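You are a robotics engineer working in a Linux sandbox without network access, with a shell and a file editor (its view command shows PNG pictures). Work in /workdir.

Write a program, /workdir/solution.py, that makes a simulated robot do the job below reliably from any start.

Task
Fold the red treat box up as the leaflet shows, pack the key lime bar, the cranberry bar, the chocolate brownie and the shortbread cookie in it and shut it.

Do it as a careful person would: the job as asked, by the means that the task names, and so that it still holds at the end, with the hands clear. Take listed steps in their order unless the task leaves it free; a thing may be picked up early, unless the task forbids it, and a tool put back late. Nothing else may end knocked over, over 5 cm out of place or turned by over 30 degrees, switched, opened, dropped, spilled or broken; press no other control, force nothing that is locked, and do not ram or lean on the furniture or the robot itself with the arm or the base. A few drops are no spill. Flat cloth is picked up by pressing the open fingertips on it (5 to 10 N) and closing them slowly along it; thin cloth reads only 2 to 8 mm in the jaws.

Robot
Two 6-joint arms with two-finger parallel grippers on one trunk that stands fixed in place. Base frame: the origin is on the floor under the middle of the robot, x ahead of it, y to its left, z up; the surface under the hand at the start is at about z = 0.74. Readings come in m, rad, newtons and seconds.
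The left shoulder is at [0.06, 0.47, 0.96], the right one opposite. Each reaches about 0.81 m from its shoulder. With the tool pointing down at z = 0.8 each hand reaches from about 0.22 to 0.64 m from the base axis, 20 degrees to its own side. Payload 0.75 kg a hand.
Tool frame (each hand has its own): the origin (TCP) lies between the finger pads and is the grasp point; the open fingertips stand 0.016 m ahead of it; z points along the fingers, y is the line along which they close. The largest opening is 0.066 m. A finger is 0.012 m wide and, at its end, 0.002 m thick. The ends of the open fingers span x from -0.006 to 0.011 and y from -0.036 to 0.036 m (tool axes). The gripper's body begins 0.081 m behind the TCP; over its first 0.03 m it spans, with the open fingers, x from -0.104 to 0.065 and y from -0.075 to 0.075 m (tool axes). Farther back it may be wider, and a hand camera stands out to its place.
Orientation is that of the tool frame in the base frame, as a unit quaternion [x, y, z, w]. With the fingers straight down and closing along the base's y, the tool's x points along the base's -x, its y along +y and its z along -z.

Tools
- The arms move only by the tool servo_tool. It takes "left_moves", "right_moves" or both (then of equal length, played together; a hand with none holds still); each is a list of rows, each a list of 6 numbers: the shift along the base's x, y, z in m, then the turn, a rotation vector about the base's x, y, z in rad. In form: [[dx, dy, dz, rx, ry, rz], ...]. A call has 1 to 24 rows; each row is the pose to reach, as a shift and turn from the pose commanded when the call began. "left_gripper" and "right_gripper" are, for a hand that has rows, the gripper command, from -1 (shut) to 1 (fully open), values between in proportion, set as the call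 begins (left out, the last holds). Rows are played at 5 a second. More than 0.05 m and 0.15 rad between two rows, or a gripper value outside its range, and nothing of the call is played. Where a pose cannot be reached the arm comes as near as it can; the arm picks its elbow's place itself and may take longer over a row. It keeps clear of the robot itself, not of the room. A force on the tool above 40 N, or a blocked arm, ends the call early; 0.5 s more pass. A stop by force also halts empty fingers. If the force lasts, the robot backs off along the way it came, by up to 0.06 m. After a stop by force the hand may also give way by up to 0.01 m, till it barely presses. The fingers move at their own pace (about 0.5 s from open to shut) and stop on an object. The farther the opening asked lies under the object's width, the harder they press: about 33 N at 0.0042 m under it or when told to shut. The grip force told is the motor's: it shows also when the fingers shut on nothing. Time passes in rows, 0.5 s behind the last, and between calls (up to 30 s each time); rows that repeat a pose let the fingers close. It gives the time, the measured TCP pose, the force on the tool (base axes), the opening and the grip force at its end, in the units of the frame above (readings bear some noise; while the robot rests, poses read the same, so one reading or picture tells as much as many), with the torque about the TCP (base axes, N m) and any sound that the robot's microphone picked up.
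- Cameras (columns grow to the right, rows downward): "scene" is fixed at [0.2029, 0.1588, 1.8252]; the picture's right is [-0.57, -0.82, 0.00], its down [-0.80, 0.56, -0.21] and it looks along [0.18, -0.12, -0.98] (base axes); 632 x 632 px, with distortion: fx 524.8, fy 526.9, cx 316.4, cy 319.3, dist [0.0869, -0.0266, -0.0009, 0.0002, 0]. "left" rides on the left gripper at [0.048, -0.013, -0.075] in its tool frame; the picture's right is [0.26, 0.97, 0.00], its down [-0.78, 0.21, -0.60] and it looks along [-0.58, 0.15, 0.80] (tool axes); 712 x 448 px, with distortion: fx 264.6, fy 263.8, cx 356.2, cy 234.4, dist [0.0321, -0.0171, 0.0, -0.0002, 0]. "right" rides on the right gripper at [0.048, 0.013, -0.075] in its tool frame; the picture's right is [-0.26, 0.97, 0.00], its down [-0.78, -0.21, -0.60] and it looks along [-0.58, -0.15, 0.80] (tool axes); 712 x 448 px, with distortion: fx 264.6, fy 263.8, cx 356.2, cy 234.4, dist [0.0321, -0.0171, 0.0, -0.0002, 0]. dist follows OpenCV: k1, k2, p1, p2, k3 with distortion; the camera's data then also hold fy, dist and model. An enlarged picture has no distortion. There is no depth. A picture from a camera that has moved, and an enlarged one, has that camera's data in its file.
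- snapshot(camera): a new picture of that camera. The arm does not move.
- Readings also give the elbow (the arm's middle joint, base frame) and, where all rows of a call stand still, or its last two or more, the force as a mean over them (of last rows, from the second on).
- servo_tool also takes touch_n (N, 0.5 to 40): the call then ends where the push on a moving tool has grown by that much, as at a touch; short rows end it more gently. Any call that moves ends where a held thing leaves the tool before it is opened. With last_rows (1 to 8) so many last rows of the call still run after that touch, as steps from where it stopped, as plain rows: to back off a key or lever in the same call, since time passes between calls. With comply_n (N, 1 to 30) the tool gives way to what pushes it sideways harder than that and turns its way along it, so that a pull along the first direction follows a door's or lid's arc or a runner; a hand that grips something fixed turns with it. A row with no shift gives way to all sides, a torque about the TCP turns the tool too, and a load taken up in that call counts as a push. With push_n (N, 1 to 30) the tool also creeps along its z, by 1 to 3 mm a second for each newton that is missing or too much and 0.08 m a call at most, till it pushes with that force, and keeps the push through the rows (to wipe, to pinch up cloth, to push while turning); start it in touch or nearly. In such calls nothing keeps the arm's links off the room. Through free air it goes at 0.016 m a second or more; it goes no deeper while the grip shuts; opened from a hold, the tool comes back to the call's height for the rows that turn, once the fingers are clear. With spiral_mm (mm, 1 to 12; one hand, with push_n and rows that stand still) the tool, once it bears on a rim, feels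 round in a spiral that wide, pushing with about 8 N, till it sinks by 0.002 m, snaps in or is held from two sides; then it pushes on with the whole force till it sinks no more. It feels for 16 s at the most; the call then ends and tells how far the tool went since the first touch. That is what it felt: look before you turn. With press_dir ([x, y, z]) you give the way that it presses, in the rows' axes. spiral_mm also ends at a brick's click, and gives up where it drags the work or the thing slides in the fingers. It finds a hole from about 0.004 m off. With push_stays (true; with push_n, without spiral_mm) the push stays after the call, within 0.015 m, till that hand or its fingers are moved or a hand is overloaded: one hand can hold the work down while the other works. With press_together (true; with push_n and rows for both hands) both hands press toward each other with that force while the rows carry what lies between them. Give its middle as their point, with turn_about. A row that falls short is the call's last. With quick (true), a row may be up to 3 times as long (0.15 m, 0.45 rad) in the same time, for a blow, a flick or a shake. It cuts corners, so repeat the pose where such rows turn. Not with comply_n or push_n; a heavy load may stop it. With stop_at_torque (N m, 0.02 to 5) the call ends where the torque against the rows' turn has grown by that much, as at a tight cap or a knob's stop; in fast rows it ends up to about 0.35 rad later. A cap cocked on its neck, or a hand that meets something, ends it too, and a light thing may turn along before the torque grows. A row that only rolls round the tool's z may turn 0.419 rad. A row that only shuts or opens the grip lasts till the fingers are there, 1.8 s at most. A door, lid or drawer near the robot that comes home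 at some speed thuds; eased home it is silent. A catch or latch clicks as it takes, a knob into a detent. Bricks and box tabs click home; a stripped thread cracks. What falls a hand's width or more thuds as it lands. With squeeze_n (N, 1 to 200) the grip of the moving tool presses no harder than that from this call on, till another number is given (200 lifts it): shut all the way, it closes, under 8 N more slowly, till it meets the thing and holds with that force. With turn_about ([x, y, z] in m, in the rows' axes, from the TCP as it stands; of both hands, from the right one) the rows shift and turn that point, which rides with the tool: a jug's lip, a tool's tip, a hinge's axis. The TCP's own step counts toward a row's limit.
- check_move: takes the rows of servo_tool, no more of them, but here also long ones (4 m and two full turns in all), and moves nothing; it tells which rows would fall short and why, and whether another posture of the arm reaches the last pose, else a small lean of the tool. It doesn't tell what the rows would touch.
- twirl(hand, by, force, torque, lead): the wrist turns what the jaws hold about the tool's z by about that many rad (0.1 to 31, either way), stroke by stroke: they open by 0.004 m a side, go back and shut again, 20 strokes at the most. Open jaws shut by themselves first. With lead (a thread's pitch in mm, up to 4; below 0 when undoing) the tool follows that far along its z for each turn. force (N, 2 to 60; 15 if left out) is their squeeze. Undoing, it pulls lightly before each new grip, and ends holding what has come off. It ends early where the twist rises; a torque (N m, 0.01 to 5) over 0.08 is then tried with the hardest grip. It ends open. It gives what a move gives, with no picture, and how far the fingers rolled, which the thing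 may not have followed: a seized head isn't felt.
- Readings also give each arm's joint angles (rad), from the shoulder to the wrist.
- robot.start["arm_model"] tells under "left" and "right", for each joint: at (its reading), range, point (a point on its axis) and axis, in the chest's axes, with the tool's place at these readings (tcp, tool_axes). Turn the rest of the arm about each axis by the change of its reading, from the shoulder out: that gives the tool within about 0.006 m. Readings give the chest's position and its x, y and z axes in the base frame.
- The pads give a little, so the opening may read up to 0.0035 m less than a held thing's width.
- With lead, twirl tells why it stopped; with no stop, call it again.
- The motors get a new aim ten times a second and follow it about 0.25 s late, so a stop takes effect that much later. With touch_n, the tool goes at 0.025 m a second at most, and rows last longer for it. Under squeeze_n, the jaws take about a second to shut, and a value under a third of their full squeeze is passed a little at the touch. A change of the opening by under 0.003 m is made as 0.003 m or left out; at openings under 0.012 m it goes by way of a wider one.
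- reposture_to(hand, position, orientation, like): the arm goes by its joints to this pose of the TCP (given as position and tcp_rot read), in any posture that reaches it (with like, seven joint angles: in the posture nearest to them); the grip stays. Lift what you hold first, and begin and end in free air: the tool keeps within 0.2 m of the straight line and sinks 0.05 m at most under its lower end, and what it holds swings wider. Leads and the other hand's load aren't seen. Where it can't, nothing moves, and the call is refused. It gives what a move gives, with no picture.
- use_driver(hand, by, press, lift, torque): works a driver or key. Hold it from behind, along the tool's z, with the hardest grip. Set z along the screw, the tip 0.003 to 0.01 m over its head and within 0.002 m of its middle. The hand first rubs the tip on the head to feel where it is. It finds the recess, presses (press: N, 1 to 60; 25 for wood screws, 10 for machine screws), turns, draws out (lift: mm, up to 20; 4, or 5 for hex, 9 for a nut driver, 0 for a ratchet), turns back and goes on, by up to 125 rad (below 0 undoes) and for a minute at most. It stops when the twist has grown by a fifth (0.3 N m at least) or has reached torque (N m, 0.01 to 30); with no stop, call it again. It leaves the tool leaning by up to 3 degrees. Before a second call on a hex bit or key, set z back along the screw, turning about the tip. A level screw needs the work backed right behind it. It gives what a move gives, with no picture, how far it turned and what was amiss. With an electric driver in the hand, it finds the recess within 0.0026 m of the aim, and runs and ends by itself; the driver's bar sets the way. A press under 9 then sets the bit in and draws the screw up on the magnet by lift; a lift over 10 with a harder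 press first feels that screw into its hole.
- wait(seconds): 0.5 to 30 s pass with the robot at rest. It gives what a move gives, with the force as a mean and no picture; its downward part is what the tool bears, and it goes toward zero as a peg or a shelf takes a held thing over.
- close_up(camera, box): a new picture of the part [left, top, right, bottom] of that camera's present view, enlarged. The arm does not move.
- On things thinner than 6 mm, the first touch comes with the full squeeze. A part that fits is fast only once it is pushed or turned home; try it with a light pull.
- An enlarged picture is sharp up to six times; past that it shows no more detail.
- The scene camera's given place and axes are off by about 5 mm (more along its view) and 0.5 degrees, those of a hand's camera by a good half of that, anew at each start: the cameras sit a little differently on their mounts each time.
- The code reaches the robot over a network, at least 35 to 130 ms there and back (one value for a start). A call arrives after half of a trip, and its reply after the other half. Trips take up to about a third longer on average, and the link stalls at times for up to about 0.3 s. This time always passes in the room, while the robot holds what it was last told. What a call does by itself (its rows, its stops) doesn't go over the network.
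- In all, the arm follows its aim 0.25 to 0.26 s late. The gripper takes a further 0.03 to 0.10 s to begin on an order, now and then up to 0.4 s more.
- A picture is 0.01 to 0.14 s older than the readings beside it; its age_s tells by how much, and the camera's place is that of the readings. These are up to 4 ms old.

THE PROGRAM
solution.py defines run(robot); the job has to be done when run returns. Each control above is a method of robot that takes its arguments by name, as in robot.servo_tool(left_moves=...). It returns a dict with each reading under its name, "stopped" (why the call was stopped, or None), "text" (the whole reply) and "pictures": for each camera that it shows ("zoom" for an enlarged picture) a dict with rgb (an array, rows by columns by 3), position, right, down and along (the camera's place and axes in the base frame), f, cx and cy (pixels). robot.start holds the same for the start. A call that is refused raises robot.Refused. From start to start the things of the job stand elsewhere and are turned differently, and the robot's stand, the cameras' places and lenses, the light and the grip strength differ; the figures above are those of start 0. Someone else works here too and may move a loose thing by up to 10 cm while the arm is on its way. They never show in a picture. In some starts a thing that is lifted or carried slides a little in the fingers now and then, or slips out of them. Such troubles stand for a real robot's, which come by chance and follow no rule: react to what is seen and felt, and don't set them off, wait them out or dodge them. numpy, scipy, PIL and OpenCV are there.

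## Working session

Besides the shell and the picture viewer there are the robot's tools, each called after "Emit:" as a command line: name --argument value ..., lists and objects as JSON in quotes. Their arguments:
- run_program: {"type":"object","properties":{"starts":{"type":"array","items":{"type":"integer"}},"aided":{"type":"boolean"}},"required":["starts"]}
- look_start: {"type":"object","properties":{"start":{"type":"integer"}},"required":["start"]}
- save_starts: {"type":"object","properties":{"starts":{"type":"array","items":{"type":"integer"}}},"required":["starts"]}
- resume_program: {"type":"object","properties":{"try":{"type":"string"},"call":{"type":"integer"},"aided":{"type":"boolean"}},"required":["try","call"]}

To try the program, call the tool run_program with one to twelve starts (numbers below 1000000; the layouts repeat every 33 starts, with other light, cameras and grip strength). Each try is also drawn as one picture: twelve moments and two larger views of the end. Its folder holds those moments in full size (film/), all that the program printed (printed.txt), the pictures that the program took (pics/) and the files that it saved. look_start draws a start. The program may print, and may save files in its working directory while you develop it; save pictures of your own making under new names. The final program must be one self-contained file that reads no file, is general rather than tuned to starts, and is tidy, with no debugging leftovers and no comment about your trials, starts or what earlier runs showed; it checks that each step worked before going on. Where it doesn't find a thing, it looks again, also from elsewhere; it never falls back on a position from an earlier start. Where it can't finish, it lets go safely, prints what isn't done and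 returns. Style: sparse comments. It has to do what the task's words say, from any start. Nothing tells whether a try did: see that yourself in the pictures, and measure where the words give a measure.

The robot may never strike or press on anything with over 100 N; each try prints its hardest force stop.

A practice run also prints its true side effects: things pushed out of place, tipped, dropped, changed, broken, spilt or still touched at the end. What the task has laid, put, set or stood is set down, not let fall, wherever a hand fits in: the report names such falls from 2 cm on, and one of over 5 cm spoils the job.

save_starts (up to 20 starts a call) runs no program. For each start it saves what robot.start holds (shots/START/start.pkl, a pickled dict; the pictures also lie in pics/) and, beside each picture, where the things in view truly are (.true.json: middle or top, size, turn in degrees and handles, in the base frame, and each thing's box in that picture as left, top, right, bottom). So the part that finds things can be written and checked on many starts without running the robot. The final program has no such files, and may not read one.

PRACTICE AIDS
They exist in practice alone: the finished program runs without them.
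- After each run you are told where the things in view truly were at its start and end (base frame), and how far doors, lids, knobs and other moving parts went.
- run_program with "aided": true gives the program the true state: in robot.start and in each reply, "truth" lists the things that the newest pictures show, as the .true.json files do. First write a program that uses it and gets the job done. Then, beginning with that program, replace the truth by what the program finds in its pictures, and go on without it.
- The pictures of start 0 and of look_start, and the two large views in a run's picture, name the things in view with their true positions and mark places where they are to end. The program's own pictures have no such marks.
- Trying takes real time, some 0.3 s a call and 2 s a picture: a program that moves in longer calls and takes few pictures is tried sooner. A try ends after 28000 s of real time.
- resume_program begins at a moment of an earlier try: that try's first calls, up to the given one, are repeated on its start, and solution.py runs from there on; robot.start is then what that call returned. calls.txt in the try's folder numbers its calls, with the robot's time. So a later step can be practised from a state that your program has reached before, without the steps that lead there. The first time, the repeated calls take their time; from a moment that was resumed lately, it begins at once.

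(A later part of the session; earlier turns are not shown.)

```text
truly, at the end (base frame, m): red treat box middle [0.425, 0.085, 0.741], turned -179.0 degrees; key lime bar middle [0.461, 0.111, 0.752], turned 92.0 degrees; red treat box inside top [0.425, 0.083, 0.743], turned -179.0 degrees; cranberry bar middle [0.385, 0.112, 0.752], turned 88.0 degrees; chocolate brownie middle [0.46, 0.04, 0.752], turned 2.0 degrees; shortbread cookie middle [0.391, 0.045, 0.752], turned 146.0 degrees; red treat box wall top middle [0.423, 0.164, 0.789], turned to 94.7 degrees (shut 90.0, open 0.0); red treat box front wall middle [0.423, 0.167, 0.766], turned to 89.4 degrees (shut 90.0, open 0.0); red treat box lid flap middle [0.423, 0.155, 0.771], turned to 87.4 degrees (shut 90.0, open 0.0); red treat box inner wall middle [0.423, 0.16, 0.765], turned to 84.4 degrees (shut 90.0, open 0.0); red treat box right front ear middle [0.366, 0.162, 0.766], turned to 89.6 degrees (shut 90.0, open 0.0); red treat box left front ear middle [0.48, 0.165, 0.765], turned to 89.6 degrees (shut 90.0, open 0.0); red treat box lid middle [0.425, 0.078, 0.79], turned to 92.1 degrees (shut 90.0, open 0.0); red treat box right lid wing middle [0.345, 0.079, 0.772], turned to 96.5 degrees (shut 90.0, open 0.0); red treat box right side middle [0.338, 0.083, 0.766], turned to 89.8 degrees (shut 90.0, open 0.0); red treat box left lid wing middle [0.505, 0.083, 0.772], turned to 96.6 degrees (shut 90.0, open 0.0)
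truly, parts that move: red treat box right back ear turns from 90 (shut) to 0 (open) degrees: 0 at the start, -50 to 158.5 on the way, 90.8 at the end; red treat box right side turns from 90 (shut) to 0 (open) degrees: 0 at the start, 0 to 152.1 on the way, 89.8 at the end; red treat box right lid wing turns from 90 (shut) to 0 (open) degrees: 0 at the start, 0 to 162.3 on the way, 96.5 at the end; red treat box back wall turns from 90 (shut) to 0 (open) degrees: -0 at the start, -1.3 to 90.5 on the way, 87.5 at the end; red treat box left front ear turns from 90 (shut) to 0 (open) degrees: -0 at the start, -72.4 to 147.7 on the way, 89.6 at the end; red treat box inner wall turns from 90 (shut) to 0 (open) degrees: 0 at the start, 0 to 107 on the way, 84.4 at the end; red treat box wall top turns from 90 (shut) to 0 (open) degrees: -0 at the start, -3.9 to 98.4 on the way, 94.7 at the end; red treat box lid turns from 90 (shut) to 0 (open) degrees: 0 at the start, -0.5 to 92.1 on the way, 92.1 at the end
DONE shut c564 t1073

start 23: the program ran to its end; ended at 1062 s after 544 calls; force stops 0; side effects: none; picture: runs/074_start23/film.png
truly, at the start (base frame, m): red treat box middle [0.409, 0.093, 0.741], turned 166.0 degrees; key lime bar middle [0.37, 0.394, 0.749], turned 153.0 degrees; red treat box inside top [0.409, 0.091, 0.743], turned 166.0 degrees; cranberry bar middle [0.494, 0.35, 0.749], turned -139.0 degrees; chocolate brownie middle [0.679, 0.306, 0.749], turned 147.0 degrees; shortbread cookie middle [0.488, -0.385, 0.749], turned 28.0 degrees; red treat box inner wall middle [0.448, 0.248, 0.741], turned to 0.0 degrees (shut 90.0, open 0.0); red treat box back wall middle [0.384, -0.01, 0.741], turned to -0.0 degrees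 (shut 90.0, open 0.0); red treat box wall top middle [0.441, 0.222, 0.741], turned to -0.0 degrees (shut 90.0, open 0.0); red treat box lid middle [0.359, -0.107, 0.741], turned to 0.0 degrees (shut 90.0, open 0.0); red treat box right back ear middle [0.277, 0.017, 0.741], turned to 0.0 degrees (shut 90.0, open 0.0); red treat box right lid wing middle [0.261, -0.086, 0.741], turned to 0.0 degrees (shut 90.0, open 0.0); red treat box front wall middle [0.435, 0.196, 0.741], turned to -0.0 degrees (shut 90.0, open 0.0); red treat box right front ear middle [0.328, 0.224, 0.741], turned to -0.0 degrees (shut 90.0, open 0.0); red treat box left lid wing middle [0.456, -0.135, 0.741], turned to 0.0 degrees (shut 90.0, open 0.0); red treat box left back ear middle [0.491, -0.036, 0.741], turned to 0.0 degrees (shut 90.0, open 0.0)
truly, at the end (base frame, m): red treat box middle [0.429, 0.092, 0.741], turned -179.0 degrees; key lime bar middle [0.467, 0.123, 0.752], turned -89.0 degrees; red treat box inside top [0.429, 0.091, 0.743], turned -179.0 degrees; cranberry bar middle [0.388, 0.12, 0.752], turned -89.0 degrees; chocolate brownie middle [0.46, 0.05, 0.752], turned 90.0 degrees; red treat box wall top middle [0.428, 0.171, 0.789], turned to 94.4 degrees (shut 90.0, open 0.0); red treat box front wall middle [0.428, 0.174, 0.766], turned to 89.4 degrees (shut 90.0, open 0.0); red treat box right front ear middle [0.371, 0.17, 0.766], turned to 89.6 degrees (shut 90.0, open 0.0); red treat box lid flap middle [0.428, 0.163, 0.771], turned to 87.3 degrees (shut 90.0, open 0.0); red treat box inner wall middle [0.428, 0.167, 0.765], turned to 84.8 degrees (shut 90.0, open 0.0); red treat box left front ear middle [0.485, 0.171, 0.766], turned to 89.6 degrees (shut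 90.0, open 0.0); red treat box lid middle [0.429, 0.085, 0.79], turned to 92.2 degrees (shut 90.0, open 0.0); red treat box right lid wing middle [0.349, 0.087, 0.772], turned to 95.4 degrees (shut 90.0, open 0.0); red treat box right side middle [0.342, 0.091, 0.766], turned to 89.7 degrees (shut 90.0, open 0.0); red treat box left lid wing middle [0.509, 0.089, 0.772], turned to 95.0 degrees (shut 90.0, open 0.0); red treat box left side middle [0.516, 0.093, 0.766], turned to 89.7 degrees (shut 90.0, open 0.0)
truly, parts that move: red treat box inner wall turns from 90 (shut) to 0 (open) degrees: 0 at the start, 0 to 107.8 on the way, 84.8 at the end; red treat box back wall turns from 90 (shut) to 0 (open) degrees: -0 at the start, -1.3 to 90.5 on the way, 87.4 at the end; red treat box wall top turns from 90 (shut) to 0 (open) degrees: -0 at the start, -4 to 98.1 on the way, 94.4 at the end; red treat box lid turns from 90 (shut) to 0 (open) degrees: 0 at the start, -1 to 92.2 on the way, 92.2 at the end; red treat box right back ear turns from 90 (shut) to 0 (open) degrees: 0 at the start, -37.5 to 157.3 on the way, 89.8 at the end; red treat box right lid wing turns from 90 (shut) to 0 (open) degrees: 0 at the start, 0 to 161.3 on the way, 95.4 at the end; red treat box front wall turns from 90 (shut) to 0 (open) degrees: -0 at the start, -1.9 to 90.6 on the way, 89.4 at the end; red treat box right front ear turns from 90 (shut) to 0 (open) degrees: -0 at the start, -37.5 to 147.9 on the way, 89.6 at the end
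DONE shut c544 t1062

start 62: the program ran to its end; ended at 1336 s after 688 calls; force stops 0; side effects: none; picture: runs/074_start62/film.png
truly, at the start (base frame, m): red treat box middle [0.419, 0.009, 0.741], turned -19.0 degrees; key lime bar middle [0.555, 0.346, 0.749], turned -1.0 degrees; red treat box inside top [0.42, 0.011, 0.743], turned -19.0 degrees; cranberry bar middle [0.722, 0.178, 0.749], turned -80.0 degrees; chocolate brownie middle [0.313, 0.301, 0.749], turned -35.0 degrees; shortbread cookie middle [0.519, -0.442, 0.749], turned -125.0 degrees; red treat box left back ear middle [0.348, 0.144, 0.741], turned to 0.0 degrees (shut 90.0, open 0.0); red treat box left lid wing middle [0.391, 0.24, 0.741], turned to 0.0 degrees (shut 90.0, open 0.0); red treat box back wall middle [0.453, 0.109, 0.741], turned to -0.0 degrees (shut 90.0, open 0.0); red treat box lid middle [0.485, 0.204, 0.741], turned to 0.0 degrees (shut 90.0, open 0.0); red treat box left side middle [0.315, 0.044, 0.741], turned to 0.0 degrees (shut 90.0, open 0.0); red treat box left front ear middle [0.28, -0.057, 0.741], turned to -0.0 degrees (shut 90.0, open 0.0); red treat box lid flap middle [0.516, 0.295, 0.741], turned to 0.0 degrees (shut 90.0, open 0.0); red treat box front wall middle [0.386, -0.091, 0.741], turned to -0.0 degrees (shut 90.0, open 0.0); red treat box wall top middle [0.377, -0.117, 0.741], turned to -0.0 degrees (shut 90.0, open 0.0); red treat box inner wall middle [0.368, -0.143, 0.741], turned to 0.0 degrees (shut 90.0, open 0.0)
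truly, at the end (base frame, m): red treat box middle [0.429, -0.09, 0.741], turned 1.0 degrees; key lime bar middle [0.467, -0.115, 0.752], turned 93.0 degrees; red treat box inside top [0.429, -0.088, 0.743], turned 1.0 degrees; cranberry bar middle [0.39, -0.116, 0.752], turned -87.0 degrees; chocolate brownie middle [0.461, -0.044, 0.752], turned -89.0 degrees; red treat box wall top middle [0.431, -0.168, 0.789], turned to 94.8 degrees (shut 90.0, open 0.0); red treat box front wall middle [0.431, -0.172, 0.766], turned to 89.4 degrees (shut 90.0, open 0.0); red treat box left front ear middle [0.374, -0.169, 0.766], turned to 89.6 degrees (shut 90.0, open 0.0); red treat box inner wall middle [0.431, -0.165, 0.765], turned to 84.3 degrees (shut 90.0, open 0.0); red treat box lid flap middle [0.431, -0.16, 0.769], turned to 86.6 degrees (shut 90.0, open 0.0); red treat box right front ear middle [0.488, -0.167, 0.765], turned to 89.6 degrees (shut 90.0, open 0.0); red treat box lid middle [0.429, -0.083, 0.789], turned to 93.1 degrees (shut 90.0, open 0.0); red treat box left lid wing middle [0.347, -0.087, 0.77], turned to 90.8 degrees (shut 90.0, open 0.0); red treat box left side middle [0.343, -0.092, 0.766], turned to 89.8 degrees (shut 90.0, open 0.0); red treat box right lid wing middle [0.51, -0.084, 0.77], turned to 94.2 degrees (shut 90.0, open 0.0); red treat box right side middle [0.515, -0.088, 0.766], turned to 91.2 degrees (shut 90.0, open 0.0)
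truly, parts that move: red treat box left back ear turns from 90 (shut) to 0 (open) degrees: 0 at the start, -53.8 to 159 on the way, 89.4 at the end; red treat box left lid wing turns from 90 (shut) to 0 (open) degrees: 0 at the start, 0 to 154.3 on the way, 90.8 at the end; red treat box back wall turns from 90 (shut) to 0 (open) degrees: -0 at the start, -0.9 to 90.5 on the way, 87.4 at the end; red treat box lid turns from 90 (shut) to 0 (open) degrees: 0 at the start, -1 to 93.1 on the way, 93.1 at the end; red treat box left side turns from 90 (shut) to 0 (open) degrees: 0 at the start, 0 to 153.2 on the way, 89.8 at the end; red treat box left front ear turns from 90 (shut) to 0 (open) degrees: -0 at the start, -53.8 to 147 on the way, 89.6 at the end; red treat box lid flap turns from 90 (shut) to 0 (open) degrees: 0 at the start, 0 to 123.4 on the way, 86.6 at the end; red treat box front wall turns from 90 (shut) to 0 (open) degrees: -0 at the start, -0.3 to 90.6 on the way, 89.4 at the end
DONE shut c688 t1335

start 1: the program ran to its end; ended at 1133 s after 611 calls; force stops 0; side effects: none; picture: runs/074_start1/film.png
truly, at the start (base frame, m): red treat box middle [0.482, 0.099, 0.741], turned 173.0 degrees; key lime bar middle [0.757, 0.311, 0.749], turned -116.0 degrees; red treat box inside top [0.481, 0.097, 0.743], turned 173.0 degrees; cranberry bar middle [0.415, 0.388, 0.749], turned 131.0 degrees; chocolate brownie middle [0.583, 0.404, 0.749], turned -86.0 degrees; shortbread cookie middle [0.547, -0.317, 0.749], turned 112.0 degrees; red treat box right back ear middle [0.359, 0.008, 0.741], turned to 0.0 degrees (shut 90.0, open 0.0); red treat box right lid wing middle [0.357, -0.097, 0.741], turned to 0.0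 degrees (shut 90.0, open 0.0); red treat box back wall middle [0.469, -0.006, 0.741], turned to -0.0 degrees (shut 90.0, open 0.0); red treat box lid middle [0.457, -0.106, 0.741], turned to 0.0 degrees (shut 90.0, open 0.0); red treat box right side middle [0.372, 0.112, 0.741], turned to 0.0 degrees (shut 90.0, open 0.0); red treat box right front ear middle [0.384, 0.219, 0.741], turned to -0.0 degrees (shut 90.0, open 0.0); red treat box lid flap middle [0.446, -0.201, 0.741], turned to 0.0 degrees (shut 90.0, open 0.0); red treat box left lid wing middle [0.557, -0.121, 0.741], turned to 0.0 degrees (shut 90.0, open 0.0); red treat box left back ear middle [0.579, -0.018, 0.741], turned to 0.0 degrees (shut 90.0, open 0.0); red treat box wall top middle [0.497, 0.231, 0.741], turned to -0.0 degrees (shut 90.0, open 0.0)
truly, at the end (base frame, m): red treat box middle [0.421, 0.098, 0.741], turned -178.0 degrees; key lime bar middle [0.456, 0.124, 0.752], turned -88.0 degrees; red treat box inside top [0.421, 0.096, 0.743], turned -178.0 degrees; cranberry bar middle [0.382, 0.121, 0.752], turned 92.0 degrees; chocolate brownie middle [0.455, 0.057, 0.752], turned -88.0 degrees; shortbread cookie middle [0.387, 0.053, 0.752], turned 115.0 degrees; red treat box wall top middle [0.418, 0.176, 0.789], turned to 94.5 degrees (shut 90.0, open 0.0); red treat box front wall middle [0.418, 0.179, 0.766], turned to 89.4 degrees (shut 90.0, open 0.0); red treat box inner wall middle [0.418, 0.172, 0.765], turned to 84.7 degrees (shut 90.0, open 0.0); red treat box right front ear middle [0.361, 0.174, 0.766], turned to 89.6 degrees (shut 90.0, open 0.0); red treat box lid flap middle [0.418, 0.168, 0.763], turned to 84.8 degrees (shut 90.0, open 0.0); red treat box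 left front ear middle [0.475, 0.178, 0.765], turned to 89.6 degrees (shut 90.0, open 0.0); red treat box lid middle [0.421, 0.091, 0.786], turned to 94.9 degrees (shut 90.0, open 0.0); red treat box right side middle [0.334, 0.095, 0.766], turned to 89.7 degrees (shut 90.0, open 0.0); red treat box right lid wing middle [0.34, 0.09, 0.768], turned to 93.8 degrees (shut 90.0, open 0.0); red treat box left side middle [0.506, 0.101, 0.766], turned to 91.3 degrees (shut 90.0, open 0.0)
truly, parts that move: red treat box right back ear turns from 90 (shut) to 0 (open) degrees: 0 at the start, -49.3 to 158.2 on the way, 89.4 at the end; red treat box right lid wing turns from 90 (shut) to 0 (open) degrees: 0 at the start, 0 to 158.6 on the way, 93.8 at the end; red treat box back wall turns from 90 (shut) to 0 (open) degrees: -0 at the start, -1 to 90.5 on the way, 87.6 at the end; red treat box lid turns from 90 (shut) to 0 (open) degrees: 0 at the start, -1.6 to 94.9 on the way, 94.9 at the end; red treat box right side turns from 90 (shut) to 0 (open) degrees: 0 at the start, 0 to 152 on the way, 89.7 at the end; red treat box right front ear turns from 90 (shut) to 0 (open) degrees: -0 at the start, -49.3 to 152.7 on the way, 89.6 at the end; red treat box lid flap turns from 90 (shut) to 0 (open) degrees: 0 at the start, 0 to 121.9 on the way, 84.8 at the end; red treat box left lid wing turns from 90 (shut) to 0 (open) degrees: 0 at the start, 0 to 160.1 on the way, 94.6 at the end
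fold the ears in: stopped in row 22 (right hand): the arm was blocked (hand on something outside); the commanded pose is now the measured one
pack the key lime bar: the key lime bar is not in the fingers
pack the chocolate brownie: the chocolate brownie is no longer seen in its place
DONE shut c611 t1133

start 17: the program ran to its end; ended at 1153 s after 585 calls; force stops 0; side effects: none; picture: runs/074_start17/film.png
truly, at the start (base frame, m): red treat box middle [0.447, 0.083, 0.741], turned 171.0 degrees; key lime bar middle [0.347, 0.37, 0.749], turned -166.0 degrees; red treat box inside top [0.447, 0.081, 0.743], turned 171.0 degrees; cranberry bar middle [0.489, 0.405, 0.749], turned -63.0 degrees; chocolate brownie middle [0.658, 0.317, 0.749], turned 81.0 degrees; shortbread cookie middle [0.392, -0.338, 0.749], turned -111.0 degrees; red treat box right front ear middle [0.354, 0.206, 0.741], turned to -0.0 degrees (shut 90.0, open 0.0); red treat box right back ear middle [0.322, -0.004, 0.741], turned to 0.0 degrees (shut 90.0, open 0.0); red treat box right lid wing middle [0.315, -0.108, 0.741], turned to 0.0 degrees (shut 90.0, open 0.0); red treat box inner wall middle [0.472, 0.241, 0.741], turned to 0.0 degrees (shut 90.0, open 0.0); red treat box wall top middle [0.468, 0.215, 0.741], turned to -0.0 degrees (shut 90.0, open 0.0); red treat box front wall middle [0.463, 0.188, 0.741], turned to -0.0 degrees (shut 90.0, open 0.0); red treat box lid middle [0.415, -0.121, 0.741], turned to 0.0 degrees (shut 90.0, open 0.0); red treat box back wall middle [0.431, -0.021, 0.741], turned to -0.0 degrees (shut 90.0, open 0.0); red treat box right side middle [0.338, 0.1, 0.741], turned to 0.0 degrees (shut 90.0, open 0.0);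 flashlight battery middle [0.546, 0.58, 0.889], turned -90.0 degrees
truly, at the end (base frame, m): red treat box middle [0.417, 0.095, 0.741], turned 180.0 degrees; key lime bar middle [0.453, 0.117, 0.752], turned -92.0 degrees; red treat box inside top [0.417, 0.093, 0.743], turned 180.0 degrees; chocolate brownie middle [0.446, 0.047, 0.752], turned 0.0 degrees; shortbread cookie middle [0.381, 0.053, 0.752], turned -111.0 degrees; red treat box wall top middle [0.417, 0.174, 0.789], turned to 94.6 degrees (shut 90.0, open 0.0); red treat box front wall middle [0.417, 0.177, 0.766], turned to 89.4 degrees (shut 90.0, open 0.0); red treat box right front ear middle [0.36, 0.174, 0.766], turned to 89.6 degrees (shut 90.0, open 0.0); red treat box lid flap middle [0.417, 0.165, 0.77], turned to 87.0 degrees (shut 90.0, open 0.0); red treat box inner wall middle [0.417, 0.17, 0.765], turned to 84.5 degrees (shut 90.0, open 0.0); red treat box left front ear middle [0.474, 0.173, 0.765], turned to 89.6 degrees (shut 90.0, open 0.0); flashlight battery middle [0.546, 0.58, 0.889], turned -90.0 degrees; red treat box lid middle [0.417, 0.088, 0.789], turned to 92.6 degrees (shut 90.0, open 0.0); red treat box right lid wing middle [0.337, 0.091, 0.771], turned to 95.7 degrees (shut 90.0, open 0.0); red treat box right side middle [0.33, 0.096, 0.766], turned to 89.8 degrees (shut 90.0, open 0.0); red treat box left lid wing middle [0.496, 0.091, 0.771], turned to 97.9 degrees (shut 90.0, open 0.0)
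truly, parts that move: red treat box right front ear turns from 90 (shut) to 0 (open) degrees: -0 at the start, -33.4 to 153.4 on the way, 89.6 at the end; red treat box right back ear turns from 90 (shut) to 0 (open) degrees: 0 at the start, -33.4 to 156 on the way, 89.4 at the end; red treat box right lid wing turns from 90 (shut) to 0 (open) degrees: 0 at the start, 0 to 161.8 on the way, 95.7 at the end; red treat box inner wall turns from 90 (shut) to 0 (open) degrees: 0 at the start, 0 to 108.1 on the way, 84.5 at the end; red treat box wall top turns from 90 (shut) to 0 (open) degrees: -0 at the start, -4 to 98.3 on the way, 94.6 at the end; red treat box front wall turns from 90 (shut) to 0 (open) degrees: -0 at the start, -2 to 90.6 on the way, 89.4 at the end; red treat box lid turns from 90 (shut) to 0 (open) degrees: 0 at the start, -1.8 to 92.6 on the way, 92.6 at the end; red treat box back wall turns from 90 (shut) to 0 (open) degrees: -0 at the start, -1.2 to 90.5 on the way, 87.4 at the end
pack the cranberry bar: stopped in row 15 (left hand): the held thing left the tool; the commanded pose is now the measured one
DONE shut c585 t1153

start 4: the program ran to its end; ended at 1088 s after 573 calls; force stops 0; side effects: none; picture: runs/074_start4/film.png
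truly, at the start (base frame, m): red treat box middle [0.431, 0.092, 0.741], turned -171.0 degrees; key lime bar middle [0.504, 0.333, 0.749], turned 45.0 degrees; red treat box inside top [0.431, 0.091, 0.743], turned -171.0 degrees; cranberry bar middle [0.412, 0.374, 0.749], turned 170.0 degrees; chocolate brownie middle [0.596, 0.358, 0.749], turned 66.0 degrees; shortbread cookie middle [0.336, -0.368, 0.749], turned -118.0 degrees; red treat box inner wall middle [0.406, 0.251, 0.741], turned to 0.0 degrees (shut 90.0, open 0.0); red treat box wall top middle [0.41, 0.224, 0.741], turned to -0.0 degrees (shut 90.0, open 0.0); red treat box front wall middle [0.415, 0.197, 0.741], turned to -0.0 degrees (shut 90.0, open 0.0); red treat box left front ear middle [0.523, 0.216, 0.741], turned to -0.0 degrees (shut 90.0, open 0.0); red treat box right front ear middle [0.305, 0.181, 0.741], turned to -0.0 degrees (shut 90.0, open 0.0); red treat box right back ear middle [0.338, -0.029, 0.741], turned to 0.0 degrees (shut 90.0, open 0.0); red treat box left side middle [0.54, 0.109, 0.741], turned to 0.0 degrees (shut 90.0, open 0.0); red treat box right side middle [0.322, 0.075, 0.741], turned to 0.0 degrees (shut 90.0, open 0.0); red treat box right lid wing middle [0.364, -0.13, 0.741], turned to 0.0 degrees (shut 90.0, open 0.0); red treat box back wall middle [0.447, -0.012, 0.741], turned to -0.0 degrees (shut 90.0, open 0.0)
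truly, at the end (base frame, m): red treat box middle [0.415, 0.092, 0.741], turned -179.0 degrees; key lime bar middle [0.451, 0.12, 0.752], turned -90.0 degrees; red treat box inside top [0.415, 0.09, 0.743], turned -179.0 degrees; cranberry bar middle [0.376, 0.116, 0.752], turned 91.0 degrees; chocolate brownie middle [0.448, 0.051, 0.752], turned 92.0 degrees; shortbread cookie middle [0.381, 0.051, 0.752], turned -115.0 degrees; red treat box wall top middle [0.413, 0.171, 0.789], turned to 94.8 degrees (shut 90.0, open 0.0); red treat box front wall middle [0.413, 0.174, 0.766], turned to 89.4 degrees (shut 90.0, open 0.0); red treat box inner wall middle [0.413, 0.167, 0.765], turned to 84.3 degrees (shut 90.0, open 0.0); red treat box lid flap middle [0.413, 0.162, 0.769], turned to 86.6 degrees (shut 90.0, open 0.0); red treat box right front ear middle [0.356, 0.169, 0.765], turned to 89.6 degrees (shut 90.0, open 0.0); red treat box left front ear middle [0.47, 0.172, 0.765], turned to 89.6 degrees (shut 90.0, open 0.0); red treat box lid middle [0.415, 0.085, 0.789], turned to 93.0 degrees (shut 90.0, open 0.0); red treat box right lid wing middle [0.334, 0.086, 0.77], turned to 94.0 degrees (shut 90.0, open 0.0); red treat box right side middle [0.328, 0.09, 0.766], turned to 90.2 degrees (shut 90.0, open 0.0); red treat box left lid wing middle [0.496, 0.09, 0.77], turned to 94.5 degrees (shut 90.0, open 0.0)
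truly, parts that move: red treat box inner wall turns from 90 (shut) to 0 (open) degrees: 0 at the start, 0 to 108.8 on the way, 84.3 at the end; red treat box wall top turns from 90 (shut) to 0 (open) degrees: -0 at the start, -3.7 to 98.5 on the way, 94.8 at the end; red treat box front wall turns from 90 (shut) to 0 (open) degrees: -0 at the start, -1.6 to 90.6 on the way, 89.4 at the end; red treat box left front ear turns from 90 (shut) to 0 (open) degrees: -0 at the start, -70.5 to 146 on the way, 89.6 at the end; red treat box right front ear turns from 90 (shut) to 0 (open) degrees: -0 at the start, -51.4 to 149.9 on the way, 89.6 at the end; red treat box right back ear turns from 90 (shut) to 0 (open) degrees: 0 at the start, -51.4 to 156.9 on the way, 89.4 at the end; red treat box left side turns from 90 (shut) to 0 (open) degrees: 0 at the start, 0 to 158.5 on the way, 91.3 at the end; red treat box right side turns from 90 (shut) to 0 (open) degrees: 0 at the start, 0 to 152.6 on the way, 90.2 at the end
move the key lime bar aside: the key lime bar is no longer seen in its place
DONE shut c573 t1088

start 9: the program ran to its end; ended at 1092 s after 560 calls; force stops 0; side effects: none; picture: runs/074_start9/film.png
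truly, at the start (base frame, m): red treat box middle [0.399, 0.143, 0.741], turned 165.0 degrees; key lime bar middle [0.613, 0.347, 0.749], turned -46.0 degrees; red treat box inside top [0.399, 0.141, 0.743], turned 165.0 degrees; cranberry bar middle [0.516, 0.334, 0.749], turned -16.0 degrees; chocolate brownie middle [0.402, 0.406, 0.749], turned -63.0 degrees; shortbread cookie middle [0.466, -0.259, 0.749], turned 55.0 degrees; red treat box lid middle [0.346, -0.056, 0.741], turned to -0.0 degrees (shut 90.0, open 0.0); red treat box back wall middle [0.372, 0.041, 0.741], turned to -0.0 degrees (shut 90.0, open 0.0); red treat box right lid wing middle [0.249, -0.033, 0.741], turned to 0.0 degrees (shut 90.0, open 0.0); red treat box left lid wing middle [0.443, -0.085, 0.741], turned to 0.0 degrees (shut 90.0, open 0.0); red treat box lid flap middle [0.322, -0.149, 0.741], turned to 0.0 degrees (shut 90.0, open 0.0); red treat box right back ear middle [0.266, 0.07, 0.741], turned to 0.0 degrees (shut 90.0, open 0.0); flashlight battery middle [0.546, 0.58, 0.889], turned -90.0 degrees; red treat box left back ear middle [0.479, 0.013, 0.741], turned to 0.0 degrees (shut 90.0, open 0.0); red treat box inner wall middle [0.441, 0.298, 0.741], turned to 0.0 degrees (shut 90.0, open 0.0); red treat box wall top middle [0.434, 0.272, 0.741], turned to -0.0 degrees (shut 90.0, open 0.0)
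truly, at the end (base frame, m): red treat box middle [0.421, 0.086, 0.741], turned 178.0 degrees; key lime bar middle [0.457, 0.109, 0.752], turned -93.0 degrees; red treat box inside top [0.42, 0.084, 0.743], turned 178.0 degrees; cranberry bar middle [0.381, 0.111, 0.752], turned -92.0 degrees; shortbread cookie middle [0.384, 0.045, 0.752], turned 54.0 degrees; red treat box wall top middle [0.423, 0.165, 0.789], turned to 94.9 degrees (shut 90.0, open 0.0); red treat box front wall middle [0.423, 0.168, 0.766], turned to 89.4 degrees (shut 90.0, open 0.0); red treat box right front ear middle [0.365, 0.166, 0.766], turned to 89.6 degrees (shut 90.0, open 0.0); red treat box inner wall middle [0.423, 0.161, 0.765], turned to 84.3 degrees (shut 90.0, open 0.0); red treat box lid flap middle [0.422, 0.156, 0.768], turned to 86.5 degrees (shut 90.0, open 0.0); red treat box left front ear middle [0.479, 0.163, 0.765], turned to 89.6 degrees (shut 90.0, open 0.0); red treat box lid middle [0.42, 0.079, 0.789], turned to 93.2 degrees (shut 90.0, open 0.0); red treat box right lid wing middle [0.341, 0.084, 0.77], turned to 96.6 degrees (shut 90.0, open 0.0); red treat box right side middle [0.334, 0.088, 0.766], turned to 89.8 degrees (shut 90.0, open 0.0); red treat box left lid wing middle [0.5, 0.08, 0.77], turned to 97.0 degrees (shut 90.0, open 0.0); red treat box left side middle [0.506, 0.084, 0.766], turned to 91.4 degrees (shut 90.0, open 0.0)
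truly, parts that move: red treat box lid turns from 90 (shut) to 0 (open) degrees: -0 at the start, -0.9 to 93.2 on the way, 93.2 at the end; red treat box back wall turns from 90 (shut) to 0 (open) degrees: -0 at the start, -0.5 to 90.5 on the way, 87.4 at the end; red treat box right lid wing turns from 90 (shut) to 0 (open) degrees: 0 at the start, 0 to 162.8 on the way, 96.6 at the end; red treat box left lid wing turns from 90 (shut) to 0 (open) degrees: 0 at the start, 0 to 164.2 on the way, 97 at the end; red treat box lid flap turns from 90 (shut) to 0 (open) degrees: 0 at the start, 0 to 120.2 on the way, 86.5 at the end; red treat box right back ear turns from 90 (shut) to 0 (open) degrees: 0 at the start, -37.5 to 155.2 on the way, 89.4 at the end; red treat box left back ear turns from 90 (shut) to 0 (open) degrees: 0 at the start, -68.4 to 153 on the way, 89.5 at the end; red treat box inner wall turns from 90 (shut) to 0 (open) degrees: 0 at the start, 0 to 103.8 on the way, 84.3 at the end
DONE shut c559 t1091

start 20: the program ran to its end; ended at 1163 s after 604 calls; force stops 0; side effects: none; picture: runs/074_start20/film.png
truly, at the start (base frame, m): red treat box middle [0.416, 0.151, 0.741], turned 174.0 degrees; key lime bar middle [0.747, 0.373, 0.749], turned -113.0 degrees; red treat box inside top [0.416, 0.149, 0.743], turned 174.0 degrees; cranberry bar middle [0.344, 0.405, 0.749], turned 119.0 degrees; chocolate brownie middle [0.636, 0.335, 0.749], turned 142.0 degrees; shortbread cookie middle [0.462, -0.278, 0.749], turned -145.0 degrees; red treat box right lid wing middle [0.294, -0.047, 0.741], turned to 0.0 degrees (shut 90.0, open 0.0); red treat box right back ear middle [0.295, 0.058, 0.741], turned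 to 0.0 degrees (shut 90.0, open 0.0); red treat box lid middle [0.394, -0.054, 0.741], turned to 0.0 degrees (shut 90.0, open 0.0); red treat box right front ear middle [0.318, 0.27, 0.741], turned to -0.0 degrees (shut 90.0, open 0.0); red treat box inner wall middle [0.434, 0.31, 0.741], turned to 0.0 degrees (shut 90.0, open 0.0); red treat box wall top middle [0.431, 0.283, 0.741], turned to -0.0 degrees (shut 90.0, open 0.0); red treat box back wall middle [0.405, 0.046, 0.741], turned to -0.0 degrees (shut 90.0, open 0.0); red treat box front wall middle [0.428, 0.256, 0.741], turned to -0.0 degrees (shut 90.0, open 0.0); red treat box lid flap middle [0.384, -0.15, 0.741], turned to 0.0 degrees (shut 90.0, open 0.0); red treat box right side middle [0.306, 0.163, 0.741], turned to 0.0 degrees (shut 90.0, open 0.0)
truly, at the end (base frame, m): red treat box middle [0.411, 0.091, 0.741], turned 179.0 degrees; key lime bar middle [0.449, 0.117, 0.752], turned 89.0 degrees; red treat box inside top [0.411, 0.09, 0.743], turned 179.0 degrees; cranberry bar middle [0.374, 0.119, 0.752], turned 90.0 degrees; chocolate brownie middle [0.443, 0.044, 0.752], turned 90.0 degrees; shortbread cookie middle [0.375, 0.049, 0.752], turned -150.0 degrees; red treat box wall top middle [0.412, 0.17, 0.789], turned to 94.8 degrees (shut 90.0, open 0.0); red treat box front wall middle [0.412, 0.173, 0.766], turned to 89.4 degrees (shut 90.0, open 0.0); red treat box inner wall middle [0.412, 0.166, 0.765], turned to 84.3 degrees (shut 90.0, open 0.0); red treat box right front ear middle [0.355, 0.171, 0.765], turned to 89.6 degrees (shut 90.0, open 0.0); red treat box lid flap middle [0.412, 0.162, 0.767], turned to 86.0 degrees (shut 90.0, open 0.0); red treat box left front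 ear middle [0.469, 0.169, 0.766], turned to 89.6 degrees (shut 90.0, open 0.0); flashlight battery middle [0.546, 0.58, 0.889], turned -90.0 degrees; red treat box lid middle [0.411, 0.084, 0.788], turned to 93.7 degrees (shut 90.0, open 0.0); red treat box right lid wing middle [0.331, 0.088, 0.769], turned to 95.8 degrees (shut 90.0, open 0.0); red treat box right side middle [0.324, 0.093, 0.766], turned to 90.2 degrees (shut 90.0, open 0.0)
truly, parts that move: red treat box right lid wing turns from 90 (shut) to 0 (open) degrees: 0 at the start, 0 to 162 on the way, 95.8 at the end; red treat box right back ear turns from 90 (shut) to 0 (open) degrees: 0 at the start, -52.3 to 157.6 on the way, 89.6 at the end; red treat box lid turns from 90 (shut) to 0 (open) degrees: 0 at the start, -0.9 to 93.7 on the way, 93.7 at the end; red treat box right front ear turns from 90 (shut) to 0 (open) degrees: -0 at the start, -52.3 to 151.3 on the way, 89.6 at the end; red treat box inner wall turns from 90 (shut) to 0 (open) degrees: 0 at the start, 0 to 108.3 on the way, 84.3 at the end; red treat box wall top turns from 90 (shut) to 0 (open) degrees: -0 at the start, -4.1 to 98.5 on the way, 94.8 at the end; red treat box back wall turns from 90 (shut) to 0 (open) degrees: -0 at the start, -1.2 to 90.6 on the way, 87.5 at the end; red treat box front wall turns from 90 (shut) to 0 (open) degrees: -0 at the start, -2.2 to 90.6 on the way, 89.4 at the end
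move the shortbread cookie aside: the shortbread cookie is no longer seen in its place
move the shortbread cookie aside: the shortbread cookie is no longer seen in its place
DONE shut c604 t1162

start 22: the program ran to its end; ended at 1070 s after 581 calls; force stops 0; side effects: none; picture: runs/074_start22/film.png
truly, at the start (base frame, m): red treat box middle [0.42, 0.052, 0.741], turned 159.0 degrees; key lime bar middle [0.337, 0.341, 0.749], turned 49.0 degrees; red treat box inside top [0.419, 0.05, 0.743], turned 159.0 degrees; cranberry bar middle [0.617, 0.373, 0.749], turned -34.0 degrees; chocolate brownie middle [0.497, 0.425, 0.749], turned 105.0 degrees; shortbread cookie middle [0.379, -0.378, 0.749], turned 162.0 degrees; red treat box right back ear middle [0.279, -0.007, 0.741], turned to 0.0 degrees (shut 90.0, open 0.0); red treat box right lid wing middle [0.251, -0.108, 0.741], turned to 0.0 degrees (shut 90.0, open 0.0); red treat box back wall middle [0.382, -0.047, 0.741], turned to -0.0 degrees (shut 90.0, open 0.0); red treat box lid middle [0.346, -0.141, 0.741], turned to 0.0 degrees (shut 90.0, open 0.0); red treat box right side middle [0.317, 0.091, 0.741], turned to 0.0 degrees (shut 90.0, open 0.0); red treat box lid flap middle [0.312, -0.231, 0.741], turned to 0.0 degrees (shut 90.0, open 0.0); red treat box left lid wing middle [0.439, -0.18, 0.741], turned to 0.0 degrees (shut 90.0, open 0.0); red treat box inner wall middle [0.477, 0.201, 0.741], turned to 0.0 degrees (shut 90.0, open 0.0); red treat box left back ear middle [0.485, -0.086, 0.741], turned to 0.0 degrees (shut 90.0, open 0.0); red treat box wall top middle [0.468, 0.176, 0.741], turned to -0.0 degrees (shut 90.0, open 0.0)
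truly, at the end (base frame, m): red treat box middle [0.43, 0.086, 0.741], turned 178.0 degrees; key lime bar middle [0.469, 0.114, 0.752], turned 87.0 degrees; red treat box inside top [0.43, 0.084, 0.743], turned 178.0 degrees; cranberry bar middle [0.393, 0.111, 0.752], turned -90.0 degrees; chocolate brownie middle [0.459, 0.043, 0.752], turned 88.0 degrees; shortbread cookie middle [0.395, 0.041, 0.752], turned -80.0 degrees; red treat box wall top middle [0.433, 0.164, 0.789], turned to 94.7 degrees (shut 90.0, open 0.0); red treat box front wall middle [0.433, 0.168, 0.766], turned to 89.4 degrees (shut 90.0, open 0.0); red treat box right front ear middle [0.375, 0.166, 0.766], turned to 89.6 degrees (shut 90.0, open 0.0); red treat box lid flap middle [0.433, 0.156, 0.77], turned to 87.1 degrees (shut 90.0, open 0.0); red treat box inner wall middle [0.433, 0.16, 0.765], turned to 84.5 degrees (shut 90.0, open 0.0); red treat box left front ear middle [0.49, 0.162, 0.766], turned to 89.6 degrees (shut 90.0, open 0.0); red treat box lid middle [0.43, 0.079, 0.789], turned to 92.5 degrees (shut 90.0, open 0.0); red treat box right lid wing middle [0.35, 0.084, 0.771], turned to 95.0 degrees (shut 90.0, open 0.0); red treat box right side middle [0.344, 0.088, 0.766], turned to 89.8 degrees (shut 90.0, open 0.0); red treat box left lid wing middle [0.51, 0.079, 0.771], turned to 95.9 degrees (shut 90.0, open 0.0)
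truly, parts that move: red treat box right back ear turns from 90 (shut) to 0 (open) degrees: 0 at the start, -51.6 to 157.6 on the way, 91 at the end; red treat box right lid wing turns from 90 (shut) to 0 (open) degrees: 0 at the start, 0 to 160.4 on the way, 95 at the end; red treat box back wall turns from 90 (shut) to 0 (open) degrees: -0 at the start, -1.1 to 90.5 on the way, 87.5 at the end; red treat box lid turns from 90 (shut) to 0 (open) degrees: 0 at the start, -0.3 to 92.5 on the way, 92.5 at the end; red treat box right side turns from 90 (shut) to 0 (open) degrees: 0 at the start, 0 to 152.6 on the way, 89.8 at the end; red treat box lid flap turns from 90 (shut) to 0 (open) degrees: 0 at the start, 0 to 117.5 on the way, 87.1 at the end; red treat box left lid wing turns from 90 (shut) to 0 (open) degrees: 0 at the start, 0 to 162.4 on the way, 95.9 at the end; red treat box inner wall turns from 90 (shut) to 0 (open) degrees: 0 at the start, 0 to 109.7 on the way, 84.5 at the end
pack the cranberry bar: the cranberry bar is no longer seen in its place
pack the cranberry bar: stopped in row 6 (left hand): the held thing left the tool; the commanded pose is now the measured one
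DONE shut c581 t1070

start 25: the program ran to its end; ended at 1136 s after 570 calls; force stops 0; side effects: none; picture: runs/074_start25/film.png
truly, at the start (base frame, m): red treat box middle [0.436, 0.05, 0.741], turned 159.0 degrees; key lime bar middle [0.424, 0.427, 0.749], turned -83.0 degrees; red treat box inside top [0.436, 0.049, 0.743], turned 159.0 degrees; cranberry bar middle [0.398, 0.326, 0.749], turned 34.0 degrees; chocolate brownie middle [0.552, 0.405, 0.749], turned -83.0 degrees; shortbread cookie middle [0.451, -0.304, 0.749], turned 116.0 degrees; red treat box right back ear middle [0.295, -0.007, 0.741], turned to 0.0 degrees (shut 90.0, open 0.0); red treat box right side middle [0.333, 0.091, 0.741], turned to 0.0 degrees (shut 90.0, open 0.0); red treat box right lid wing middle [0.266, -0.108, 0.741], turned to 0.0 degrees (shut 90.0, open 0.0); red treat box back wall middle [0.398, -0.048, 0.741], turned to -0.0 degrees (shut 90.0, open 0.0); red treat box right front ear middle [0.373, 0.191, 0.741], turned to -0.0 degrees (shut 90.0, open 0.0); red treat box lid middle [0.361, -0.142, 0.741], turned to 0.0 degrees (shut 90.0, open 0.0); flashlight battery middle [0.545, 0.661, 0.889], turned -90.0 degrees; red treat box inner wall middle [0.495, 0.199, 0.741], turned to 0.0 degrees (shut 90.0, open 0.0); stew can middle [0.557, 0.589, 1.275], turned -69.0 degrees; red treat box wall top middle [0.485, 0.174, 0.741], turned to -0.0 degrees (shut 90.0, open 0.0)
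truly, at the end (base frame, m): red treat box middle [0.41, 0.095, 0.741], turned -180.0 degrees; key lime bar middle [0.446, 0.12, 0.752], turned 89.0 degrees; red treat box inside top [0.41, 0.093, 0.743], turned -180.0 degrees; cranberry bar middle [0.371, 0.117, 0.752], turned -93.0 degrees; chocolate brownie middle [0.442, 0.054, 0.752], turned 179.0 degrees; shortbread cookie middle [0.375, 0.054, 0.752], turned 117.0 degrees; red treat box wall top middle [0.41, 0.173, 0.789], turned to 94.8 degrees (shut 90.0, open 0.0); red treat box front wall middle [0.41, 0.176, 0.766], turned to 89.5 degrees (shut 90.0, open 0.0); red treat box inner wall middle [0.41, 0.169, 0.765], turned to 84.3 degrees (shut 90.0, open 0.0); red treat box right front ear middle [0.353, 0.173, 0.765], turned to 89.6 degrees (shut 90.0, open 0.0); red treat box lid flap middle [0.41, 0.165, 0.766], turned to 85.6 degrees (shut 90.0, open 0.0); red treat box left front ear middle [0.467, 0.173, 0.765], turned to 89.6 degrees (shut 90.0, open 0.0); red treat box lid middle [0.41, 0.088, 0.787], turned to 94.1 degrees (shut 90.0, open 0.0); red treat box right lid wing middle [0.33, 0.09, 0.769], turned to 95.8 degrees (shut 90.0, open 0.0); red treat box right side middle [0.324, 0.094, 0.766], turned to 90.4 degrees (shut 90.0, open 0.0); red treat box left lid wing middle [0.49, 0.09, 0.769], turned to 96.0 degrees (shut 90.0, open 0.0)
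truly, parts that move: red treat box right back ear turns from 90 (shut) to 0 (open) degrees: 0 at the start, -52.5 to 156.4 on the way, 89.4 at the end; red treat box right side turns from 90 (shut) to 0 (open) degrees: 0 at the start, 0 to 152.8 on the way, 90.4 at the end; red treat box right lid wing turns from 90 (shut) to 0 (open) degrees: 0 at the start, 0 to 161.2 on the way, 95.8 at the end; red treat box back wall turns from 90 (shut) to 0 (open) degrees: -0 at the start, -1 to 90.5 on the way, 87.5 at the end; red treat box right front ear turns from 90 (shut) to 0 (open) degrees: -0 at the start, -52.5 to 154.5 on the way, 89.6 at the end; red treat box lid turns from 90 (shut) to 0 (open) degrees: 0 at the start, -1.1 to 94.1 on the way, 94.1 at the end; red treat box inner wall turns from 90 (shut) to 0 (open) degrees: 0 at the start, 0 to 103.5 on the way, 84.3 at the end; red treat box wall top turns from 90 (shut) to 0 (open) degrees: -0 at the start, -2.5 to 98.8 on the way, 94.8 at the end
DONE shut c570 t1136
```

```bash
cd /workdir; awk '/STAND THE BACK WALL UP/{f=1} f' runs/074_start7/dev.txt | grep -v '^\[ck' | head -60 | cut -c1-175
```

```text
c331 t611 STAND THE BACK WALL UP
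c331 t611 PRISE UP THE FLAP
    prise flap True 59/10/25 59/12/23 59/11/28 59/15/28 54/11/28 48/14/28 42/6/9
   c346 t643 box(-15,-6,1.3) mm0.029 [95,95|0,0] ns=91 fs=91 nfe=90 ffe=90 front=90 top=80 inner=99 flap=13 err(1,-1,-0.2)
   c363 t680 box(-13,-11,1.7) mm0.047 [95,95|0,39] ns=91 fs=91 nfe=90 ffe=90 front=89 top=95 inner=84 flap=17 err(0,-1,-0.6)
    gauge back 39
c363 t680 PRISE UP THE FAR WING
c363 t680 TIP THE BOX ONTO ITS LID
   c371 t692 box(-13,-11,1.8) mm0.031 [95,95|32,0] ns=91 fs=91 nfe=90 ffe=90 front=89 top=95 inner=84 flap=17 err(1,1,-0.6) tilt32
    prise far wing True 60/11/28 60/11/14 60/11/24 60/15/25 55/14/28 55/13/28 43/10/20
   c386 t723 box(-11,-10,0.4) mm0.028 [95,95|32,0] ns=91 fs=91 nfe=90 ffe=90 front=89 top=95 inner=84 flap=16 err(1,0,-0.2) tilt32
c386 t723 PRISE UP THE NEAR WING
    prise near wing True 53/12/27 53/11/24 53/11/27 53/15/28 50/13/29 49/13/30 41/0/9
   c401 t754 box(-9,-12,0.9) mm0.029 [95,95|32,0] ns=91 fs=91 nfe=90 ffe=90 front=89 top=95 inner=84 flap=16 nw=12 err(1,0,0.2) tilt32
c401 t754 FOLD THE FAR WING UP
   c420 t791 box(-10,-8,1.0) mm0.040 [95,95|32,0] ns=91 fs=91 nfe=90 ffe=90 front=89 top=95 inner=84 flap=16 fw=97 err(1,0,0.2) tilt32
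    gauge fw 105
    gauge fw 105
c420 t791 FOLD THE NEAR WING UP
   c438 t832 box(-11,-4,1.3) mm0.049 [95,95|32,0] ns=91 fs=91 nfe=90 ffe=90 front=89 top=95 inner=84 flap=16 nw=94 fw=97 err(1,-1,-0.1) tilt32
    gauge nw 111
    gauge nw 111
c438 t832 FOLD THE FLAP UP
   c456 t871 box(-13,-4,1.2) mm0.054 [95,95|32,0] ns=91 nfe=90 ffe=90 front=89 top=95 inner=84 flap=72 nw=94 fw=97 err(1,1,-0.0) tilt32
    gauge flap 72
c456 t871 SET THE BOX ON ITS FLOOR
   c466 t885 box(-13,-4,1.6) mm0.040 [95,95|0,35] ns=91 nfe=90 ffe=90 front=89 top=95 inner=84 flap=72 nw=94 fw=97 err(1,-0,-0.4)
c466 t885 STAND THE LID UP
   c481 t918 box(37,-211,-34.3) mm0.042 [95,95|0,24] ns=91 fs=90 nfe=90 ffe=90 nbe=91 fbe=90 front=89 top=89 inner=90 back=37 err(-15,-8,-0.5) tilt27
    gauge back 12
c481 t918 MOVE THE CRANBERRY BAR ASIDE
    plan front cra [0.348 0.385] -> [0.33 0.46] ((0, 0, 0), -65)
    c483 see cra 0.00 [0.357 0.512]  err[  3. 128.] 80
   !! move the cranberry bar aside: the cranberry bar is no longer seen in its place
    c486 see cra 0.04 [0.646 0.079]  err[ 292. -305.] 68
    c488 see cra 0.11 [0.649 0.063]  err[ 295. -321.] 5
    c491 see cra 0.00 [0.642 0.185]  err[ 288. -199.] 8
    c493 see cra 0.00 [0.57  0.088]  err[ 216. -296.] 17
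    c496 see cra 0.10 [0.398 0.422]  err[44. 38.] 86
    c498 see cra 0.21 [0.655 0.068]  err[ 301. -316.] 11
    c501 see cra 0.08 [0.528 0.429]  err[174.  45.] -13
    c503 see cra 0.03 [0.655 0.086]  err[ 301. -298.] -25
    plan front cra [0.655 0.068] -> [0.58 0.32] None
    c516 see cra 0.04 [0.655 0.078]  err[ 301. -306.] -88
    c518 see cra 0.09 [0.664 0.069]  err[ 310. -315.] 65
    c521 see cra 0.00 [0.644 0.173]  err[ 290. -211.] 14
    c523 see cra 0.00 [0.399 0.077]  err[  45. -307.] -10
    c526 see cra 0.12 [0.4   0.421]  err[46. 37.] 86
    c528 see cra 0.20 [0.664 0.066]  err[ 310. -318.] 11
    c531 see cra 0.09 [0.528 0.427]  err[174.  43.] -13
    c533 see cra 0.05 [0.664 0.086]  err[ 310. -298.] -25
    plan front cra [0.664 0.066] -> [0.58 0.32] None
    c546 see cra 0.04 [0.664 0.074]  err[ 310. -310.] -88
    c548 see cra 0.11 [0.67  0.068]  err[ 316. -316.] 65
    c551 see cra 0.00 [0.654 0.196]  err[ 300. -188.] 8
    c553 see cra 0.00 [0.637 0.127]  err[ 283. -257.] 50
    c556 see cra 0.10 [0.399 0.421]  err[45. 37.] 86
    c558 see cra 0.17 [0.67  0.063]  err[ 316. -321.] 11
    c561 see cra 0.09 [0.527 0.429]  err[173.  45.] -13
    c563 see cra 0.08 [0.672 0.08 ]  err[ 318. -304.] -25
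```

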